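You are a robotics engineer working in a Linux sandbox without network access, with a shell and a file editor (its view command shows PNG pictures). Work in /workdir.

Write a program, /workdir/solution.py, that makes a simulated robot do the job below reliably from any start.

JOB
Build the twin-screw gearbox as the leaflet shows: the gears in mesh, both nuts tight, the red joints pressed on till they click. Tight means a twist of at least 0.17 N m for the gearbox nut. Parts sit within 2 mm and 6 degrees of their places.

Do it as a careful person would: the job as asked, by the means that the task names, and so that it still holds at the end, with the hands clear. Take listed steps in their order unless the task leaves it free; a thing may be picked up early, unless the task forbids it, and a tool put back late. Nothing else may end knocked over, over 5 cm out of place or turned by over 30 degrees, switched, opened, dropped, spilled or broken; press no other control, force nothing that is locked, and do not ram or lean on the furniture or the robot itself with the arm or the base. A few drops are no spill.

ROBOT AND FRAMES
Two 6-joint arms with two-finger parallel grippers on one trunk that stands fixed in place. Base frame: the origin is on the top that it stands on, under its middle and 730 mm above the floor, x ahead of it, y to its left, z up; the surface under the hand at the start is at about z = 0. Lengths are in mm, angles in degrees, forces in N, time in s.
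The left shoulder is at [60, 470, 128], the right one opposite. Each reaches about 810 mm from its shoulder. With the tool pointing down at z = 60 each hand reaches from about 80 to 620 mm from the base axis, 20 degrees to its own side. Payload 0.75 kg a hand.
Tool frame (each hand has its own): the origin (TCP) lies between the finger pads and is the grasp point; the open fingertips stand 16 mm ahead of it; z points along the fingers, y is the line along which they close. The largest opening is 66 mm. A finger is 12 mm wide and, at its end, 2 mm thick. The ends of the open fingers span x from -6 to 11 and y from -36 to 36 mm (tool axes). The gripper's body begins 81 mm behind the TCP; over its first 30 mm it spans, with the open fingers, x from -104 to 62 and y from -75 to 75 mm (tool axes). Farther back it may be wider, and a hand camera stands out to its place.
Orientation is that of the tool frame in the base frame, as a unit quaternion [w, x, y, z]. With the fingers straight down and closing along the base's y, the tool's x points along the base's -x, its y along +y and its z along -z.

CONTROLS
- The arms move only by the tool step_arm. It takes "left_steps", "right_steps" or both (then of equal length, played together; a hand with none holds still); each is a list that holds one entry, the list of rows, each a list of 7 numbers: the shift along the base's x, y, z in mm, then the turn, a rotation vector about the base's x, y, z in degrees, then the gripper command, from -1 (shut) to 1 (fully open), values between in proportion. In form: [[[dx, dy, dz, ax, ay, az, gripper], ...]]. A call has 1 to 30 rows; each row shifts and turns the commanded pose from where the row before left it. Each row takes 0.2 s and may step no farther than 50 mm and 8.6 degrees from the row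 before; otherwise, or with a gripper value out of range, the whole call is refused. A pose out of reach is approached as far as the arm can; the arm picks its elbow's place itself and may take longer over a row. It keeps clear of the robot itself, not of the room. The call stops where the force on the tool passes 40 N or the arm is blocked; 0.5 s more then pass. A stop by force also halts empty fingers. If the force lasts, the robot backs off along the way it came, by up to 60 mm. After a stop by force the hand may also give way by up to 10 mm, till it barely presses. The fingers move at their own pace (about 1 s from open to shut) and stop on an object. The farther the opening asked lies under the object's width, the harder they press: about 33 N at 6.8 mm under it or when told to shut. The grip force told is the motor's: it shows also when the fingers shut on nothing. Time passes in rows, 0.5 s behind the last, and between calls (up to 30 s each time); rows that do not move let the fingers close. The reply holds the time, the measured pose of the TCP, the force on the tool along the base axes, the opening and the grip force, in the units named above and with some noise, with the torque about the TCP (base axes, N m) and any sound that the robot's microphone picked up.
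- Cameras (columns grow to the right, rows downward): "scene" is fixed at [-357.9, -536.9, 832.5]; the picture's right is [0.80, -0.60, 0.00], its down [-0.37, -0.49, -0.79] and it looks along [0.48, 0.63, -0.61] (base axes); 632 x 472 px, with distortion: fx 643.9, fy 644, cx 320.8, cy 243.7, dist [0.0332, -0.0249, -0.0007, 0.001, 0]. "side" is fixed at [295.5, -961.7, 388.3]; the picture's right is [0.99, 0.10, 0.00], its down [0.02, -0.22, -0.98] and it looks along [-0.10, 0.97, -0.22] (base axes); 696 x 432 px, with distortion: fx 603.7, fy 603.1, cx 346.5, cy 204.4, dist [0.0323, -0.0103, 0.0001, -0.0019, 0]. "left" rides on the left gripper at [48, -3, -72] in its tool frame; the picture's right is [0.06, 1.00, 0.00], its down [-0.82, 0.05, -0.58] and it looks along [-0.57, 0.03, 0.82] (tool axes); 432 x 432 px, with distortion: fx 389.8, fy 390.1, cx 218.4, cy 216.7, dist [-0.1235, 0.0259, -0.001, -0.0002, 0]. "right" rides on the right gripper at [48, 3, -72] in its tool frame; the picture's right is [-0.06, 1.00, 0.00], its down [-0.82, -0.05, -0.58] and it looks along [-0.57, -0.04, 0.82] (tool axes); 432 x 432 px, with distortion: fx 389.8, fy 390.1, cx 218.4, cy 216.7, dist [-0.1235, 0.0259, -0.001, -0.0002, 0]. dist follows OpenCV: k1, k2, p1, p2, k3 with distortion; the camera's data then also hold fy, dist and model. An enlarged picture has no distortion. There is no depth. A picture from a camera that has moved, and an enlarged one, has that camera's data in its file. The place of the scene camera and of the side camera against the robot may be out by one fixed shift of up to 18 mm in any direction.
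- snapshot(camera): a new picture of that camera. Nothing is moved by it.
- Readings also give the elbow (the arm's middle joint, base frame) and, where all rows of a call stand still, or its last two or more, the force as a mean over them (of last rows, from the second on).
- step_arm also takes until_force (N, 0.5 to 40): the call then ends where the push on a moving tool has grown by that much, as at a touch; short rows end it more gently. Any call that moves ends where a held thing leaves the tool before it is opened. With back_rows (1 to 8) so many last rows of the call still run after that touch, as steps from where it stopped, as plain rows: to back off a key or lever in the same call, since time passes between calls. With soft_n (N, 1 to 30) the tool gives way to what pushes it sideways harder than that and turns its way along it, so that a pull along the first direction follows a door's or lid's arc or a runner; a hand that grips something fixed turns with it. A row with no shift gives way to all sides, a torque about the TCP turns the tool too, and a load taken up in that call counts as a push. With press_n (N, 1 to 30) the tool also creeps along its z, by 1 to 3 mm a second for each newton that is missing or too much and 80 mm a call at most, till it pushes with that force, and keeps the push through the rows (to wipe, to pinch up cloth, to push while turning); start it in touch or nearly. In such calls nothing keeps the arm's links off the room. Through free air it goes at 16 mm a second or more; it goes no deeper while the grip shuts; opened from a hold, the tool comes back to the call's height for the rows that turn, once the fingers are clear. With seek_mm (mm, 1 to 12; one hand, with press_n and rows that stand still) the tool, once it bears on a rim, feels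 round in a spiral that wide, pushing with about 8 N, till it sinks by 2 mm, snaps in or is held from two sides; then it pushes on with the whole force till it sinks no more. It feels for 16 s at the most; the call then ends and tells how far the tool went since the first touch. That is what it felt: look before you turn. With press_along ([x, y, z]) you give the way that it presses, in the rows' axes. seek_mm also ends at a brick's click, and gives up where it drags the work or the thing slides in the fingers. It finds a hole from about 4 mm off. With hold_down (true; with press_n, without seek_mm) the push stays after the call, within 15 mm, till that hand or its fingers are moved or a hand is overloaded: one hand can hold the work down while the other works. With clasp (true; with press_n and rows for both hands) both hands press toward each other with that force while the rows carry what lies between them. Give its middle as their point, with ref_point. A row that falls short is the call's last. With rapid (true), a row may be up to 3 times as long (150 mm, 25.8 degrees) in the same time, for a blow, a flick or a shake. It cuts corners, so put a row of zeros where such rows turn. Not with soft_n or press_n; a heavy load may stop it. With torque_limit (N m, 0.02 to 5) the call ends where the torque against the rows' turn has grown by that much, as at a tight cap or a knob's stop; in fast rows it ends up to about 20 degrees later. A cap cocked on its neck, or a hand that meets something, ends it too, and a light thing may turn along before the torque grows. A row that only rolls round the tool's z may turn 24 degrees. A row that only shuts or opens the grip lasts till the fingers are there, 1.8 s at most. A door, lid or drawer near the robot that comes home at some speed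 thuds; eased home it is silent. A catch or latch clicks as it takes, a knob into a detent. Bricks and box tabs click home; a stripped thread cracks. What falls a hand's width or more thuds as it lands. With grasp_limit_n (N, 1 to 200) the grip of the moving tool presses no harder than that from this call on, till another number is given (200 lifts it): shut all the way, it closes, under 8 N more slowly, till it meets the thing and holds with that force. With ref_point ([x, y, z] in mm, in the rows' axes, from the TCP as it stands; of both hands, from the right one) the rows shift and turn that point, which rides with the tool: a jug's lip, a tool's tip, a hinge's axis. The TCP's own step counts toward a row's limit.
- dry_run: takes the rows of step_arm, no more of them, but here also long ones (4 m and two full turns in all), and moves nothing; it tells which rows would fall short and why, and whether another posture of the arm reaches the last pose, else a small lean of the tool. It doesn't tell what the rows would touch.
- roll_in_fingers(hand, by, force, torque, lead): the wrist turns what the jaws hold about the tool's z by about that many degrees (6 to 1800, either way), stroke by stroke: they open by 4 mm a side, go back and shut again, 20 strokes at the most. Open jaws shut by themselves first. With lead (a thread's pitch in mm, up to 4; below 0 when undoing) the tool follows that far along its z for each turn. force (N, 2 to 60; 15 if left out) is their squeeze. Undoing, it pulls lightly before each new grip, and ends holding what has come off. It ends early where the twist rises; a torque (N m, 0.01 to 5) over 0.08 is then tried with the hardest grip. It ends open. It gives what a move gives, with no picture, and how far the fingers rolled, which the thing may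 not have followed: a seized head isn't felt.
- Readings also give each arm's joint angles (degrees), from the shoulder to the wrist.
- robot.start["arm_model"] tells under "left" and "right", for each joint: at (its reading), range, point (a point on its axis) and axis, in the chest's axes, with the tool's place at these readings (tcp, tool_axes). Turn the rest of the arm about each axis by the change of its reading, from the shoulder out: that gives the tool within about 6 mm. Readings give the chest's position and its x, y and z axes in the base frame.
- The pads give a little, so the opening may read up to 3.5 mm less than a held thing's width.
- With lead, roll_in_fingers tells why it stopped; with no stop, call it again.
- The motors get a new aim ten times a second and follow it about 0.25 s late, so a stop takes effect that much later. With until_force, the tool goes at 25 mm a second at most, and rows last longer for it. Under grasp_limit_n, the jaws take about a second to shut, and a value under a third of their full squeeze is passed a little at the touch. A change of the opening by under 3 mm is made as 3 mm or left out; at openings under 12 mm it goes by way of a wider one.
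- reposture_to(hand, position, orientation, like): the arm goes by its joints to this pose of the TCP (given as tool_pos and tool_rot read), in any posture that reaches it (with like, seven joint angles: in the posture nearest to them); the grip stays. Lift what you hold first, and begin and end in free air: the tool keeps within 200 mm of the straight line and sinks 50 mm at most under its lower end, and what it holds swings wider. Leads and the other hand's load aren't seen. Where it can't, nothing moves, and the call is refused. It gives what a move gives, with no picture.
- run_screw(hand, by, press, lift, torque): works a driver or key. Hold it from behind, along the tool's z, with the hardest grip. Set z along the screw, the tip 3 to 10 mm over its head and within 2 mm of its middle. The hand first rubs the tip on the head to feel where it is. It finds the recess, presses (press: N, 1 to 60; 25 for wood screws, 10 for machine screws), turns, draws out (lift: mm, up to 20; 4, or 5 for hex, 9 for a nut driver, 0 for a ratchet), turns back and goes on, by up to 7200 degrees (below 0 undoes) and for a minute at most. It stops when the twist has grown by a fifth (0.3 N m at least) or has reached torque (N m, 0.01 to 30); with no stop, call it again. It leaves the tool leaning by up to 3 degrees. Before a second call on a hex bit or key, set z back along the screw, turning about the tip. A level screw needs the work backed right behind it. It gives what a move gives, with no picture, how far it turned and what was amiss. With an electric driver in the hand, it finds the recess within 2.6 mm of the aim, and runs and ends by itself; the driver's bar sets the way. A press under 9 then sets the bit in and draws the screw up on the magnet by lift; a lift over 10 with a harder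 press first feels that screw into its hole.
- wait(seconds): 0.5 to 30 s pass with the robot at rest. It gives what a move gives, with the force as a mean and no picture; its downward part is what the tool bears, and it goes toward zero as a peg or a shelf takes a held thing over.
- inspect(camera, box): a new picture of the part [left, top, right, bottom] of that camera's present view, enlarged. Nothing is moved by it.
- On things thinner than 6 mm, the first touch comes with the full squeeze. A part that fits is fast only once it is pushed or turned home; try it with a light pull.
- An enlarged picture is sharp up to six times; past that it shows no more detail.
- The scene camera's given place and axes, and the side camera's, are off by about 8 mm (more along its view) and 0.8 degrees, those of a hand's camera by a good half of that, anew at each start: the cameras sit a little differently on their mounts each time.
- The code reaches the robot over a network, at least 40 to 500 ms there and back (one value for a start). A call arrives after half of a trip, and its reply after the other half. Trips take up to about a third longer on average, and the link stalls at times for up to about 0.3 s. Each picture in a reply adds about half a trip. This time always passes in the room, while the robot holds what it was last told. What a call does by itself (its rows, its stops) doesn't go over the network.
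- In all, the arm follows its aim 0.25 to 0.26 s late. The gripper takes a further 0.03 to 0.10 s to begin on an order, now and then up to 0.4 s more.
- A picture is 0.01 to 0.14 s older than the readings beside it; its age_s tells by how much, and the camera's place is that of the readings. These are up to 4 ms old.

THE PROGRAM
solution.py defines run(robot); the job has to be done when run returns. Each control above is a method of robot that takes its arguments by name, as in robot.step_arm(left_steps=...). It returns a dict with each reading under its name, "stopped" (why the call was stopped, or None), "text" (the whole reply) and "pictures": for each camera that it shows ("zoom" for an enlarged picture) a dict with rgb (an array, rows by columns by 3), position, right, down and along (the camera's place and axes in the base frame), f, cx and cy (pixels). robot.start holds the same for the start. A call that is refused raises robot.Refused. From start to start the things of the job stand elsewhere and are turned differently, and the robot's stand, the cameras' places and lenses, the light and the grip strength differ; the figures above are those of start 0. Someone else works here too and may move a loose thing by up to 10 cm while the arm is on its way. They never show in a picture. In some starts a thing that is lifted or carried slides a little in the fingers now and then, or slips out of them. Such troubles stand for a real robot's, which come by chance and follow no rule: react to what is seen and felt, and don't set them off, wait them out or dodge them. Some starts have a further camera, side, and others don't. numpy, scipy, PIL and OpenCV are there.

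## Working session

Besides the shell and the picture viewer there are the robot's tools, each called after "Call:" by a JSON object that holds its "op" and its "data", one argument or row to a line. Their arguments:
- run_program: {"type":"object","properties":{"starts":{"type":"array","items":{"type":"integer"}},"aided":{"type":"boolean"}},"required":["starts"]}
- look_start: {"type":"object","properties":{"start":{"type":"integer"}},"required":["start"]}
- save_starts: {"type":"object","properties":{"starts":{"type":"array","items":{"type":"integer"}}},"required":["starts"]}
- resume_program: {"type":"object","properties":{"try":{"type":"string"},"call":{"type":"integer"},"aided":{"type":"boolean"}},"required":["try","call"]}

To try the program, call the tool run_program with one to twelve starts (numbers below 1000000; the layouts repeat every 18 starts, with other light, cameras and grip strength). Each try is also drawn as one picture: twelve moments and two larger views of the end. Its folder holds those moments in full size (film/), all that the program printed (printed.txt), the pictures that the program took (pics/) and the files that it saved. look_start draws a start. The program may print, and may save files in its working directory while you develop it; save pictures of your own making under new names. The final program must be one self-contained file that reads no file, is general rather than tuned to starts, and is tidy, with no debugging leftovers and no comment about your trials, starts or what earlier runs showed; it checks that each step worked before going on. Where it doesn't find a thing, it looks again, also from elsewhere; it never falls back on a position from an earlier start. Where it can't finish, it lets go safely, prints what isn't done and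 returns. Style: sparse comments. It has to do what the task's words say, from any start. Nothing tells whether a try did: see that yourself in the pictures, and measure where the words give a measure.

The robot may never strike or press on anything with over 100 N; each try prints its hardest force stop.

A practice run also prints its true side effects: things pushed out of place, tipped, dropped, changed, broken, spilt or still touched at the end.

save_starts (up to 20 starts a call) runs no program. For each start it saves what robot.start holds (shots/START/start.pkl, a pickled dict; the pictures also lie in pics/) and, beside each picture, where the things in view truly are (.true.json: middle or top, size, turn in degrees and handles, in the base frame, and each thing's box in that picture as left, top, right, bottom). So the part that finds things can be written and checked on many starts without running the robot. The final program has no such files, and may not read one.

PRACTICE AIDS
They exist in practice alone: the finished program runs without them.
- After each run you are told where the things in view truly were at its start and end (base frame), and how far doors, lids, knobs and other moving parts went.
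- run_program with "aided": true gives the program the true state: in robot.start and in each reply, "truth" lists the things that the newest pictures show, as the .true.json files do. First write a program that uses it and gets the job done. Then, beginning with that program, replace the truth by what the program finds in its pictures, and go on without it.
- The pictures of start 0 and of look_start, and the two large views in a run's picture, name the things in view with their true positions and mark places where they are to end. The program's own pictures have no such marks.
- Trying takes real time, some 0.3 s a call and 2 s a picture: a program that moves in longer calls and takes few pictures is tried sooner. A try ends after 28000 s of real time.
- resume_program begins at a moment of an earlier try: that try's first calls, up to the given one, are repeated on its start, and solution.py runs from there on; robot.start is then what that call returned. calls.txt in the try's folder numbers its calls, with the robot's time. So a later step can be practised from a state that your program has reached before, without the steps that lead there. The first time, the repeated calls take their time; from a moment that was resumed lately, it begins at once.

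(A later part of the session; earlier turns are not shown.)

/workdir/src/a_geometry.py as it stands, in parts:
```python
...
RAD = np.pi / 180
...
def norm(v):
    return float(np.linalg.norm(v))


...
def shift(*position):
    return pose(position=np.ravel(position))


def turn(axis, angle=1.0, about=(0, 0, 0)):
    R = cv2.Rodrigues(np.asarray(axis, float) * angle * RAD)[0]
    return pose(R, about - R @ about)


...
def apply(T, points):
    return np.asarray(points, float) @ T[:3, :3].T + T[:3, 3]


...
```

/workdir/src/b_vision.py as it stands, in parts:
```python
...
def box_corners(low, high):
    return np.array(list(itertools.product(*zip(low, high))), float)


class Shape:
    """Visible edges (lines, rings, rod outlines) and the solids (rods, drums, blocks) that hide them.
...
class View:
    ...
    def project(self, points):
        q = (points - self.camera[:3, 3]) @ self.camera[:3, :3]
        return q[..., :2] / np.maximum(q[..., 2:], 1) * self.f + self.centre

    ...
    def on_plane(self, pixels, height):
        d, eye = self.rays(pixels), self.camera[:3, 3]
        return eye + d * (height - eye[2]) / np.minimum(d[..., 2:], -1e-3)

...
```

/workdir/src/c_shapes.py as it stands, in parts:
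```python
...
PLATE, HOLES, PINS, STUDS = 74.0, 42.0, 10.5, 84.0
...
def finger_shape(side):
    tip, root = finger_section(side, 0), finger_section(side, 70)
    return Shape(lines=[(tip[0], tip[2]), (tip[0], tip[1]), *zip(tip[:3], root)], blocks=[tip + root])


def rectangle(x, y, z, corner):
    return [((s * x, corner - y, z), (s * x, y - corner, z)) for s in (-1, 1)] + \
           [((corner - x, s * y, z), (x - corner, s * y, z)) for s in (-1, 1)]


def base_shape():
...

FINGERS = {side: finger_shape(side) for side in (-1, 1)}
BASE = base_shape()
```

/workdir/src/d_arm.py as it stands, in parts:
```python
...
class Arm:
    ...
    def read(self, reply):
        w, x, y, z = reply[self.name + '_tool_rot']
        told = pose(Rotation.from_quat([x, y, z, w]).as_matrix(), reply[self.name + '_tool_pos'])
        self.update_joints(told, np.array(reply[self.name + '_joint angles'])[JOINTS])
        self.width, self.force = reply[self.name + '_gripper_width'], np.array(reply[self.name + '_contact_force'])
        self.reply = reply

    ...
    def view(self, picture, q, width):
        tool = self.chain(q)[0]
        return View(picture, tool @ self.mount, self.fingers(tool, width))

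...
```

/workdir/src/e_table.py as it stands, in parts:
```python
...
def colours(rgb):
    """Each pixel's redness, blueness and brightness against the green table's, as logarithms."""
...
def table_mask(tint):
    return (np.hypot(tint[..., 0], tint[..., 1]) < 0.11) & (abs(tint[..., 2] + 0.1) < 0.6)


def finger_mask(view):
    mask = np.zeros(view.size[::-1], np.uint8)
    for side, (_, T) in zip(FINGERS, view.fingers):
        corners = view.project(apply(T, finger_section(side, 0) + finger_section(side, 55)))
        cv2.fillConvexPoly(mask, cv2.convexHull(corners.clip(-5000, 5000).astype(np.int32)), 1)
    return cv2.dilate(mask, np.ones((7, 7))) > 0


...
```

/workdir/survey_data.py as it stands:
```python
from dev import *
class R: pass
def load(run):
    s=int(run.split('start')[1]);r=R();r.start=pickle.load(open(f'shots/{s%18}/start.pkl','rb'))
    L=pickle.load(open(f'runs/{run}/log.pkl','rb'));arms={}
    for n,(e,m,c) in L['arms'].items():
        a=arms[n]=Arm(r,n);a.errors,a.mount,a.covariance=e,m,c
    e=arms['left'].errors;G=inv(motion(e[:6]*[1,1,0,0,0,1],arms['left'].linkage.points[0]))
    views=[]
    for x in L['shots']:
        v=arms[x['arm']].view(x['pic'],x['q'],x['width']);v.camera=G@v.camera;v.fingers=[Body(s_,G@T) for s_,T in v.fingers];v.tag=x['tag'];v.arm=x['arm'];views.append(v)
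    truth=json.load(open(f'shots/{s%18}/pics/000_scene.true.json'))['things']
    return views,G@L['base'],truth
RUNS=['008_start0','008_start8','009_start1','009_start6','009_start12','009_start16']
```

View /tmp/m.png

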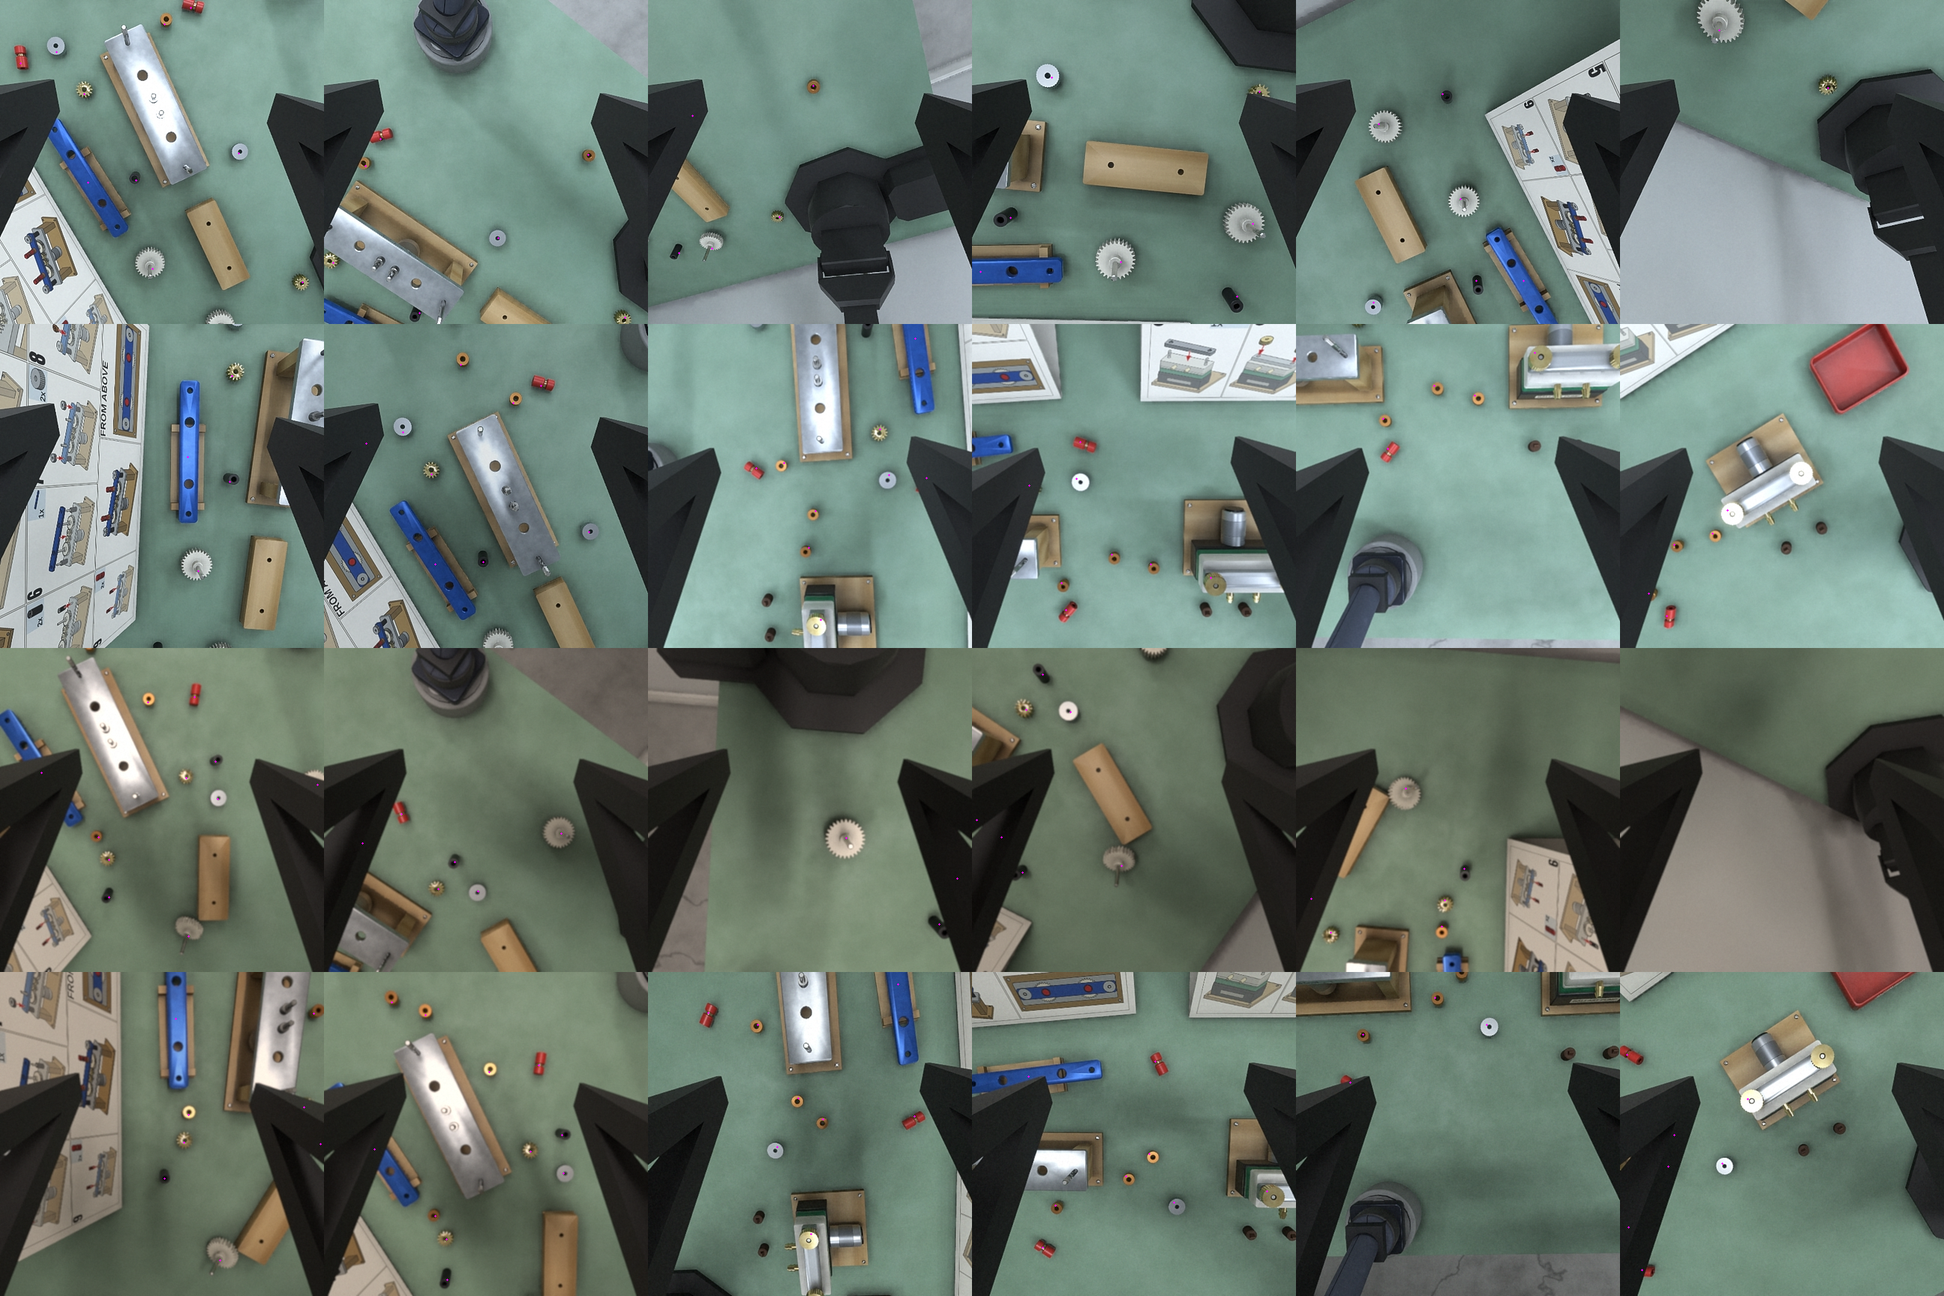

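```bash
cd /workdir && cat > t_blob.py <<'E'
from survey_data import *
import collections
rows=collections.defaultdict(list)
for run in RUNS:
    views,base,truth=load(run)
    for v in views:
        t=colours(v.rgb)
        if t is None: continue
        tm=table_mask(t);fm=finger_mask(v)
        m=cv2.morphologyEx((~tm).astype(np.uint8),cv2.MORPH_CLOSE,np.ones((3,3)))
        n,lab,st,cen=cv2.connectedComponentsWithStats(m)
        for i in range(1,n):
            b=lab==i
            if (b&fm).any() or st[i,0]==0 or st[i,1]==0 or st[i,0]+st[i,2]>=432 or st[i,1]+st[i,3]>=432: continue
            p=v.on_plane(cen[i],10);d=norm(p-v.camera[:3,3]);area=st[i,4]*(d/v.f)**2
            if area<80 or area>9000: continue
            core=cv2.erode(b.astype(np.uint8),np.ones((3,3)))>0
            if core.sum()<5: continue
            near=min(truth,key=lambda t:norm(v.on_plane(cen[i],t['centre'][2])-t['centre']));e=norm(v.on_plane(cen[i],near['centre'][2])-near['centre'])
            rows[near['name'] if e<18 else 'other'].append([area,*np.median(t[core],0),t[core][:,2].std(),e,*p[:2]])
for k,r in rows.items():
    r=np.array(r);print(k,len(r));print(np.percentile(r[:,:6],[0,5,50,95,100],axis=0).T.round(2).tolist())
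print(np.array(rows['other']).round(2)[:60])
E
python3 t_blob.py
```

```text
gearbox nut 68
[[283.07, 349.88, 589.51, 754.06, 864.17], [0.13, 0.14, 0.15, 0.16, 0.18], [0.06, 0.13, 0.15, 0.16, 0.17], [-0.13, -0.06, 0.2, 0.55, 0.67], [0.11, 0.15, 0.25, 0.32, 0.34], [0.77, 1.36, 6.03, 15.85, 17.77]]
bronze bush 128
[[318.33, 328.37, 386.67, 519.34, 808.88], [0.22, 0.32, 0.47, 0.51, 0.52], [-0.41, -0.38, -0.35, -0.26, 0.01], [-0.79, -0.7, -0.39, 0.21, 0.49], [0.2, 0.22, 0.32, 0.53, 0.6], [0.31, 0.95, 6.17, 15.87, 17.92]]
spacer sleeve 85
[[168.34, 190.98, 421.92, 611.66, 653.01], [0.03, 0.04, 0.09, 0.15, 0.15], [0.03, 0.05, 0.1, 0.13, 0.14], [-1.51, -1.42, -1.24, -0.77, -0.59], [0.11, 0.14, 0.37, 0.49, 0.53], [0.48, 1.13, 6.19, 16.79, 17.77]]
drive joint 68
[[582.47, 614.56, 708.56, 958.1, 1202.1], [0.68, 0.79, 0.96, 1.08, 1.18], [0.0, 0.01, 0.02, 0.03, 0.04], [-1.06, -0.96, -0.75, -0.59, -0.51], [0.16, 0.19, 0.27, 0.42, 0.49], [1.61, 2.74, 7.99, 13.45, 14.92]]
small gear 74
[[357.42, 407.16, 512.08, 754.22, 883.78], [0.2, 0.21, 0.23, 0.24, 0.24], [-0.31, -0.28, -0.21, -0.13, -0.11], [-0.48, -0.34, -0.09, 0.08, 0.21], [0.2, 0.21, 0.28, 0.4, 0.45], [1.63, 2.66, 6.53, 16.15, 17.01]]
other 96
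[[88.98, 241.26, 476.75, 8215.26, 8990.29], [-0.26, 0.14, 0.33, 0.9, 1.01], [-0.38, -0.35, -0.03, 0.14, 0.67], [-1.44, -1.26, -0.39, 0.3, 0.5], [0.06, 0.12, 0.25, 0.43, 0.54], [18.0, 18.9, 41.6, 119.61, 169.18]]
bearing bar 4
[[7221.68, 7381.42, 8380.52, 8741.69, 8788.85], [-0.32, -0.31, -0.25, -0.22, -0.21], [0.56, 0.57, 0.66, 0.71, 0.72], [-0.63, -0.6, -0.38, -0.19, -0.17], [0.23, 0.24, 0.26, 0.29, 0.29], [3.3, 3.72, 6.48, 8.3, 8.56]]
large gear 12
[[1673.54, 1703.31, 1885.34, 2175.64, 2215.06], [0.18, 0.18, 0.19, 0.19, 0.19], [0.06, 0.06, 0.07, 0.08, 0.08], [-0.08, 0.03, 0.31, 0.37, 0.39], [0.1, 0.1, 0.16, 0.26, 0.31], [2.66, 3.5, 7.86, 15.6, 17.8]]
[[8990.29    0.34   -0.18   -0.07    0.14  108.73  303.95  326.18]
 [ 411.53    0.14    0.14    0.01    0.28   19.01  390.67   48.33]
 [6975.     -0.26    0.67   -0.53    0.26   20.62  443.12  189.28]
 [1735.03    0.19    0.07    0.3     0.27   31.42  415.77  373.49]
 [ 327.41    0.42   -0.37   -0.72    0.21   18.28  192.3   357.99]
 [8687.77    0.33   -0.18    0.04    0.13  107.24  305.39  328.21]
 [1653.74    0.19    0.07    0.26    0.17   19.36  409.89  363.21]
 [ 582.73    0.14    0.15    0.04    0.3    18.11  391.44   47.47]
 [ 474.36    0.1     0.09   -1.4     0.35   20.4   382.06  220.55]
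 [ 381.85    0.36   -0.05   -1.02    0.26  109.93  182.16 -228.48]
 [ 446.01    0.35   -0.07   -1.23    0.25   91.52  181.26 -287.81]
 [ 403.71    0.07    0.06   -1.44    0.18   18.56  381.2   223.36]
 [1396.56    0.19    0.07    0.19    0.31   39.39  416.18  374.37]
 [ 121.65    0.14   -0.01   -0.31    0.15   53.53  465.11  457.62]
 [  88.98    0.14   -0.01   -0.33    0.25   55.1   434.14  474.27]
 [ 349.13    0.39   -0.06   -0.91    0.17   99.94  180.62 -288.99]
 [ 270.39    0.38   -0.03   -0.83    0.1   110.27  182.07 -229.4 ]
 [ 282.77    0.38   -0.05   -1.07    0.19   63.03  181.7  -288.61]
 [ 293.24    0.37   -0.05   -0.97    0.22   75.53  183.18 -228.63]
 [1804.04    0.17    0.06    0.13    0.5    29.21  -49.73  258.91]
 [ 625.65    0.31   -0.08   -1.35    0.24  138.25  141.21 -238.48]
 [ 337.78    0.18    0.12    0.07    0.14   39.33  338.8   393.13]
 [ 323.02    0.39   -0.05   -1.15    0.27  169.18  140.77 -276.23]
 [ 312.04    0.38   -0.05   -1.01    0.28  114.96  139.62 -216.43]
 [8464.35    0.33   -0.18   -0.03    0.15  102.97  291.26  330.99]
 [1620.57    0.19    0.07    0.33    0.21   21.34  401.26  315.11]
 [1837.68    0.19    0.07    0.28    0.29   27.92  346.46  460.86]
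 [1808.85    0.19    0.06    0.17    0.25   25.    350.53  452.64]
 [7481.51    0.33   -0.16    0.07    0.18  106.21  292.22  331.27]
 [8599.45    0.32   -0.13    0.2     0.25   99.21  290.37  331.43]
 [ 353.08    0.35   -0.04   -1.05    0.27   73.76  173.62 -222.23]
 [ 427.79    0.35   -0.05   -1.22    0.24   71.53  173.   -281.7 ]
 [1382.81    0.19    0.06    0.21    0.32   29.35  400.87  314.24]
 [1410.11    0.18    0.06    0.18    0.27   35.53  347.01  460.1 ]
 [1335.92    0.19    0.06    0.17    0.34   32.8   403.05  315.72]
 [ 124.55    0.14    0.     -0.33    0.12   46.74  452.65  388.03]
 [1441.14    0.18    0.05    0.14    0.33   38.63  345.35  464.25]
 [ 401.38    0.35   -0.06   -1.05    0.3    40.1   174.95 -222.18]
 [ 454.01    0.36   -0.06   -1.22    0.27   57.47  174.39 -281.88]
 [ 275.56    0.38   -0.04   -0.83    0.11  103.24  173.2  -222.89]
 [ 271.13    0.37   -0.05   -1.05    0.18  109.58  173.85 -283.1 ]
 [ 268.22    0.36   -0.04   -0.93    0.21   80.28  174.77 -223.09]
 [ 348.84    0.36   -0.05   -1.14    0.26   70.95  226.29 -272.19]
 [ 396.8     0.37   -0.06   -1.17    0.3    68.23  225.57 -332.15]
 [7791.93    0.34   -0.18    0.05    0.29  116.68  297.94  315.02]
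 [1390.48    0.17    0.05   -0.14    0.54   43.11   78.36  253.51]
 [ 453.67    0.36   -0.06   -1.21    0.27   53.73  225.61 -272.98]
 [ 376.28    0.38   -0.05   -0.86    0.25  113.    224.59 -272.43]
 [ 268.8     0.39   -0.04   -1.11    0.13  107.68  224.47 -332.55]
 [ 251.2     0.38   -0.03   -1.03    0.12   85.09  225.1  -272.5 ]
 [1101.79    0.93    0.03   -0.66    0.26   19.78  461.52  -66.22]
 [ 479.15    0.49   -0.35   -0.35    0.3    20.1   496.53   19.7 ]
 [7844.71    0.33   -0.18   -0.08    0.13   84.68  349.61  292.89]
 [ 359.05    0.47   -0.37   -0.53    0.3    20.24  495.79   20.52]
 [ 616.42    0.91    0.02   -0.72    0.28   20.1   460.8   -64.79]
 [ 366.81    0.14    0.14    0.01    0.17   23.21  472.47 -132.03]
 [ 585.03    0.89    0.01   -0.86    0.35   20.56  460.97  -63.42]
 [ 231.79    0.14    0.13   -0.04    0.13   23.78  473.39 -133.66]
 [ 361.24    0.48   -0.38   -0.48    0.35   20.55  495.89   20.63]
 [ 711.59    0.9     0.02   -0.75    0.31   20.    460.91  -65.39]]
```

```bash
cd /workdir && python3 - <<'E'
s=open('src/c_shapes.py').read()
s=s.replace('''FINGERS = {side: finger_shape(side) for side in (-1, 1)}
BASE = base_shape()
''','''def teeth(count, z, flank):
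    """The outline of a gear's face; a flank is a list of (radius, half thickness) from root to tip."""
    tooth = [(r, -t, z) for r, t in flank] + [(r, t, z) for r, t in flank[::-1]]
    return [line for k in range(count) for line in itertools.pairwise(apply(turn(Z, 360 * k / count), tooth))]


def turned(rods, rings, drums=(), lines=()):
    """A round part from its rods and drums (z0, z1, radius) and its rings (z, radius, depth under the face)."""
    return Shape(lines, *([(0, 0, *item) for item in items] for items in (rings, rods, drums)))


def bar_shape():
    holes = [(0, s * y, 8, r, 0) for s in (-1, 1) for y, r in ((HOLES, 6.3), (STUDS, 3.4))]
    return Shape(rectangle(13, 97, 7.5, 5) + rectangle(13, 97, 0.5, 5), holes, blocks=[box_corners((-13, -97, 0.5), (13, 97, 7.5))])


def lying(height, lean=90):
    return shift(0, 0, height) @ turn(Y, lean)


class Kind:
    """A kind of part. Its frame lies in its lower end as built in, with z up.

    tint and area tell it from others; rests are the ways it can lie on the table, the likeliest first;
    the fingertips hold it at z = grip, where it is `width` wide; its looks repeat after `period` degrees.
    """

    def __init__(self, name, shape, size, tint, area, rests, grip, width, period=0, two_way=False):
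        self.name, self.shape, self.tint, self.area = name, shape, np.array(tint), area
        self.grip, self.width, self.period, self.two_way = grip, width, period, two_way
        self.radius, self.height = size
        self.middle = np.array([0, 0, self.height / 2])
        self.rests = [shift(*-apply(rest, self.middle)[:2], 0) @ rest for rest in rests]
        rims = [(r * np.cos(a), r * np.sin(a), z) for _, _, z0, z1, r in shape.drums for z in (z0, z1) for a in np.arange(8) * 45 * RAD]
        self.corners = np.array(rims or [(x, y, z) for x in (-13, 13) for y in np.linspace(-97, 97, 9) for z in (0, 8)])


FINGERS = {side: finger_shape(side) for side in (-1, 1)}
BASE = base_shape()
UPRIGHT = np.eye(4)
BUSH = Kind('bush', turned([(0.6, 8, 5.9), (8, 14.5, 8.5)], [(15, 8, 0), (8, 8.5, 0), (15, 3.9, 0), (14.2, 3.1, 0.8), (0, 5.3, 0)]),
            (8.5, 15), (0.46, -0.34, -0.3), 350, [UPRIGHT, lying(15, 180), lying(8.5)], 9.5, 17)
LARGE_GEAR = Kind('large gear', turned([(0.7, 15.3, 3), (23.3, 30, 7), (30.5, 63.3, 3)], [(64, 2.3, 0), (30.5, 6.5, 0), (23.3, 7, 0)],
                                       [(15.3, 23.3, 20.5)], teeth(28, 23.3, [(19.2, 1.4), (21, 1.05), (22.5, 0.45)])),
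                  (22.5, 64), (0.19, 0.07, 0.25), 1700, [UPRIGHT, lying(1.5, 36), lying(45.5, 131)], 44, 6, 360 / 28)
SMALL_GEAR = Kind('small gear', turned([], [(11, 3.9, 0), (10.2, 3.1, 0.8)], [(0, 11, 9.5)], teeth(14, 11, [(8.6, 0.9), (10.5, 0.8), (12, 0.2)])),
                  (12, 11), (0.23, -0.21, -0.1), 490, [UPRIGHT, lying(11.8)], 4, 23.5, 360 / 14, True)
SLEEVE = Kind('sleeve', turned([(0.5, 27.5, 7.5)], [(28, 7.1, 0), (0.4, 7.5, 0), (28, 3.6, 0), (0, 3.6, 0)]),
              (7.5, 28), (0.09, 0.10, -1.24), 340, [UPRIGHT, lying(7.5)], 14, 15, 0, True)
BAR = Kind('bar', bar_shape(), (97, 8), (-0.25, 0.66, -0.4), 5000, [shift(0, 0, 13), UPRIGHT], 1.5, 26, 180, True)
NUT = Kind('nut', turned([(0, 13, 12.3)], [(13, 12.3, 0), (0, 12.3, 0), (13, 3.2, 0)]),
           (12.5, 13), (0.15, 0.15, 0.2), 560, [UPRIGHT, lying(12.3)], 3, 25, 0, True)
JOINT = Kind('joint', turned([(1, 16, 7.5), (17, 20, 4.3), (21, 29, 7.5)], [(0, 6.5, 0), (1, 7.5, 0), (16, 7.5, 0), (17, 6.5, 0), (20, 6.5, 0), (21, 7.5, 0), (29, 7.5, 0), (30, 6.5, 0), (0, 3.5, 0)]),
             (7.5, 30), (0.96, 0.02, -0.75), 650, [lying(7.5), UPRIGHT, lying(30, 180)], 8, 15)
KINDS = [BUSH, LARGE_GEAR, SMALL_GEAR, SLEEVE, BAR, NUT, JOINT]
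OTHER_TINTS = np.array([(0.33, -0.17, 0.05), (0.37, -0.05, -1.05)])    # wood, brown plugs
''')
open('src/c_shapes.py','w').write(s)

s=open('src/e_table.py').read()
s=s.rstrip()+'''


def disc(radius):
    return cv2.getStructuringElement(cv2.MORPH_ELLIPSE, (2 * int(radius) + 1,) * 2)


def spot_parts(view, tint):
    """(merit, kind, place) for each patch that has a part's colour and size and lies on the table."""
    table, free = table_mask(tint), ~finger_mask(view)
    free[:3], free[-3:], free[:, :3], free[:, -3:] = False, False, False, False
    tints, scale = np.r_[[kind.tint for kind in KINDS], OTHER_TINTS], np.array([1, 1, 0.2], np.float32)
    nearest = np.argmin([(((tint - t) * scale) ** 2).sum(2) for t in tints], 0)
    nearest[nearest == KINDS.index(NUT)] = KINDS.index(LARGE_GEAR)
    spots = []
    for mask in [~table] + [~table & (nearest == k) for k in range(len(KINDS))]:
        mask = cv2.morphologyEx(cv2.morphologyEx(np.uint8(mask & free), cv2.MORPH_OPEN, disc(1)), cv2.MORPH_CLOSE, disc(2))
        count, labels, stats, centres = cv2.connectedComponentsWithStats(mask)
        for label in range(1, count):
            eye, (left, top, wide, high, area) = view.camera[:3, 3], stats[label]
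            mm = norm(view.on_plane(centres[label], 12) - eye) / view.f
            if not 130 < area * mm ** 2 < 11000 or mm * view.f > 650:
                continue
            window = np.s_[max(top - 25, 0):top + high + 25, max(left - 25, 0):left + wide + 25]
            blob = np.uint8(labels[window] == label)
            around = cv2.dilate(blob, disc(3 + 7 / mm)) > cv2.dilate(blob, disc(1 + 3 / mm))
            whole = free[window][cv2.dilate(blob, disc(2)) > 0].all()
            misses = np.linalg.norm((np.median(tint[window][blob > 0], 0) - tints) * scale, axis=1)
            misses[:len(KINDS)] += [0.12 * np.log(area * mm ** 2 / kind.area) ** 2 * (kind is not BAR) for kind in KINDS]
            bare = (table & free)[window][around].mean()
            if misses.argmin() < len(KINDS) and misses.min() < 0.25:
                kind = KINDS[misses.argmin()]
                if 0.33 < area * mm ** 2 / kind.area < 2.6 and (bare > 0.25 if kind is BAR else bare > 0.45 and whole):
                    place = view.on_plane(centres[label], min(0.7 * kind.height, 22) + 12 * (kind is BAR))
                    spots.append((bare * (1 - 3 * misses.min()) * (1 if whole else 0.3), kind, place * (1, 1, 0)))
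    kept = []
    for spot in sorted(spots, key=lambda spot: -spot[0]):
        if all(norm(spot[2] - other[2]) > (100 if spot[1] is other[1] is BAR else min(other[1].radius, 24) + 4) for other in kept):
            kept.append(spot)
    return kept


'''
open('src/e_table.py','w').write(s)
E
cat > t_spot.py <<'E'
from survey_data import *
import time
N={'bronze bush':BUSH,'large gear':LARGE_GEAR,'small gear':SMALL_GEAR,'spacer sleeve':SLEEVE,'bearing bar':BAR,'gearbox nut':NUT,'drive joint':JOINT}
ims=[]
for run in RUNS:
    views,base,truth=load(run);hits={i:[] for i,t in enumerate(truth) if t['name'] in N};t0=time.time()
    for v in views:
        t=colours(v.rgb)
        if t is None: continue
        for m,k,p in spot_parts(v,t):
            c=[(norm(p[:2]-truth[i]['centre'][:2]),i) for i in hits if N[truth[i]['name']] is k]
            if c and min(c)[0]<(45 if k is not BAR else 90): hits[min(c)[1]].append(m)
            else:
                print('  false',k.name,p.round(),round(m,2));u=v.project(p+(0,0,10)).astype(int);im=np.pad(v.rgb,((40,40),(40,40),(0,0)))[u[1]:u[1]+80,u[0]:u[0]+80]
                if im.shape==(80,80,3): im=cv2.resize(im,None,fx=2,fy=2);cv2.putText(im,k.name+' %.2f'%m,(3,12),0,.45,(255,255,0));ims.append(im)
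    print(run,'%.2f'%((time.time()-t0)/len(views)),[(truth[i]['name'].split()[1][:4],len(h),round(float(np.mean(h)),2) if h else 0) for i,h in hits.items()])
while len(ims)%8: ims.append(ims[0]*0)
if ims: Image.fromarray(np.vstack([np.hstack(ims[i:i+8]) for i in range(0,len(ims),8)])).save('/tmp/m.png')
E
python3 t_spot.py
```

```text
  false nut [290. -82.   0.] 0.35
  false sleeve [41. 26.  0.] 0.29
  false small gear [328. 328.   0.] 0.35
  false sleeve [419. 128.   0.] 0.25
  false small gear [ 228. -288.    0.] 0.44
  false small gear [ 293. -194.    0.] 0.32
  false sleeve [418. 107.   0.] 0.24
  false large gear [ 19. -31.   0.] 0.28
  false nut [ 49. -14.   0.] 0.25
  false small gear [ 232. -225.    0.] 0.4
008_start0 0.06 [('bush', 5, 0.78), ('bush', 5, 0.77), ('bush', 5, 0.8), ('bush', 9, 0.47), ('gear', 1, 0.88), ('gear', 7, 0.83), ('slee', 5, 0.69), ('gear', 5, 0.93), ('gear', 4, 0.87), ('slee', 8, 0.74), ('bar', 13, 0.41), ('nut', 6, 0.83), ('join', 11, 0.71), ('nut', 9, 0.88), ('join', 6, 0.7)]
  false small gear [ 201. -346.    0.] 0.56
  false small gear [ 249. -173.    0.] 0.31
  false nut [ 97. -81.   0.] 0.48
  false nut [231. -59.   0.] 0.35
  false large gear [44. 17.  0.] 0.17
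  false small gear [ 226. -171.    0.] 0.29
  false nut [272. -37.   0.] 0.37
  false sleeve [303. 154.   0.] 0.27
  false large gear [31. 36.  0.] 0.26
  false nut [347. 240.   0.] 0.26
  false nut [306. 253.   0.] 0.23
  false small gear [ 191. -307.    0.] 0.37
  false small gear [ 252. -176.    0.] 0.3
  false large gear [49. 10.  0.] 0.27
  false nut [340. 395.   0.] 0.73
  false sleeve [337. 139.   0.] 0.26
  false large gear [ 17. -14.   0.] 0.27
  false nut [46. -7.  0.] 0.25
008_start8 0.05 [('bush', 6, 0.75), ('bush', 7, 0.74), ('bush', 2, 0.73), ('bush', 3, 0.82), ('gear', 2, 0.9), ('gear', 7, 0.84), ('slee', 7, 0.7), ('gear', 4, 0.55), ('gear', 7, 0.86), ('slee', 8, 0.68), ('bar', 17, 0.31), ('nut', 10, 0.85), ('join', 7, 0.77), ('nut', 5, 0.87), ('join', 7, 0.73)]
  false small gear [ 283. -184.    0.] 0.28
  false nut [277. -73.   0.] 0.28
  false sleeve [58. 31.  0.] 0.55
  false nut [198. -70.   0.] 0.53
  false small gear [246. 101.   0.] 0.36
  false nut [23. 31.  0.] 0.27
  false small gear [316. 334.   0.] 0.36
  false small gear [292. 216.   0.] 0.25
  false small gear [ 218. -279.    0.] 0.47
  false nut [390. 376.   0.] 0.67
  false large gear [  8. -25.   0.] 0.28
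  false sleeve [ 40. -14.   0.] 0.26
009_start1 0.05 [('bush', 6, 0.79), ('bush', 6, 0.8), ('bush', 2, 0.86), ('bush', 7, 0.83), ('gear', 6, 0.92), ('gear', 10, 0.89), ('slee', 6, 0.78), ('gear', 7, 0.92), ('gear', 5, 0.88), ('slee', 10, 0.69), ('bar', 16, 0.28), ('nut', 7, 0.86), ('join', 4, 0.8), ('nut', 7, 0.86), ('join', 7, 0.77)]
  false small gear [ 340. -233.    0.] 0.29
  false small gear [ 325. -230.    0.] 0.31
  false small gear [297.  43.   0.] 0.35
  false sleeve [356. 345.   0.] 0.27
  false large gear [18. 11.  0.] 0.27
  false sleeve [107. 262.   0.] 0.3
  false small gear [342. 166.   0.] 0.33
  false sleeve [451. 146.   0.] 0.3
  false small gear [264.  18.   0.] 0.7
  false small gear [310. 294.   0.] 0.35
  false sleeve [355. 340.   0.] 0.31
  false nut [448. 308.   0.] 0.66
  false sleeve [361. 332.   0.] 0.33
  false small gear [298. 274.   0.] 0.3
  false small gear [ 256. -322.    0.] 0.41
  false nut [ 36. -13.   0.] 0.27
  false large gear [ 11. -18.   0.] 0.24
  false small gear [ 327. -375.    0.] 0.37
009_start6 0.05 [('bush', 8, 0.86), ('bush', 9, 0.66), ('bush', 5, 0.69), ('bush', 6, 0.72), ('gear', 7, 0.72), ('gear', 10, 0.8), ('slee', 6, 0.67), ('gear', 3, 0.81), ('gear', 10, 0.72), ('slee', 8, 0.75), ('bar', 18, 0.15), ('nut', 6, 0.82), ('join', 4, 0.69), ('nut', 5, 0.83), ('join', 8, 0.68)]
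  false small gear [ 365. -221.    0.] 0.25
  false small gear [ 348. -219.    0.] 0.28
  false large gear [40. 37.  0.] 0.25
  false sleeve [ 81. 180.   0.] 0.29
  false sleeve [ 94. 174.   0.] 0.31
  false small gear [371. 308.   0.] 0.35
  false sleeve [448. 196.   0.] 0.22
  false small gear [347. 360.   0.] 0.35
  false nut [465. 330.   0.] 0.69
  false small gear [315.  -4.   0.] 0.3
  false large gear [ 28. -17.   0.] 0.28
  false nut [56. -7.  0.] 0.25
009_start12 0.05 [('bush', 4, 0.85), ('bush', 7, 0.7), ('bush', 5, 0.77), ('bush', 8, 0.78), ('gear', 2, 0.93), ('gear', 5, 0.84), ('slee', 6, 0.7), ('gear', 3, 0.94), ('gear', 7, 0.83), ('slee', 15, 0.72), ('bar', 16, 0.21), ('nut', 4, 0.83), ('join', 7, 0.81), ('nut', 5, 0.8), ('join', 6, 0.72)]
  false small gear [338. -36.   0.] 0.34
  false sleeve [400. 249.   0.] 0.28
  false sleeve [381. 230.   0.] 0.15
  false small gear [340. -32.   0.] 0.25
  false nut [268.  48.   0.] 0.34
  false sleeve [299. 103.   0.] 0.3
  false large gear [613.  48.   0.] 0.44
  false nut [19. 34.  0.] 0.24
  false sleeve [344. 369.   0.] 0.25
  false small gear [367. 492.   0.] 0.34
  false small gear [222. 387.   0.] 0.77
  false sleeve [421. 315.   0.] 0.31
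  false small gear [342. -35.   0.] 0.34
  false large gear [39. 15.  0.] 0.25
  false nut [419. 643.   0.] 0.72
  false sleeve [475. 547.   0.] 0.29
  false small gear [ 344. -169.    0.] 0.3
009_start16 0.05 [('bush', 8, 0.73), ('bush', 7, 0.72), ('bush', 5, 0.76), ('bush', 9, 0.73), ('gear', 3, 0.8), ('gear', 3, 0.83), ('slee', 7, 0.72), ('gear', 2, 0.84), ('gear', 5, 0.88), ('slee', 6, 0.69), ('bar', 13, 0.23), ('nut', 4, 0.84), ('join', 8, 0.73), ('nut', 7, 0.86), ('join', 5, 0.73)]
```

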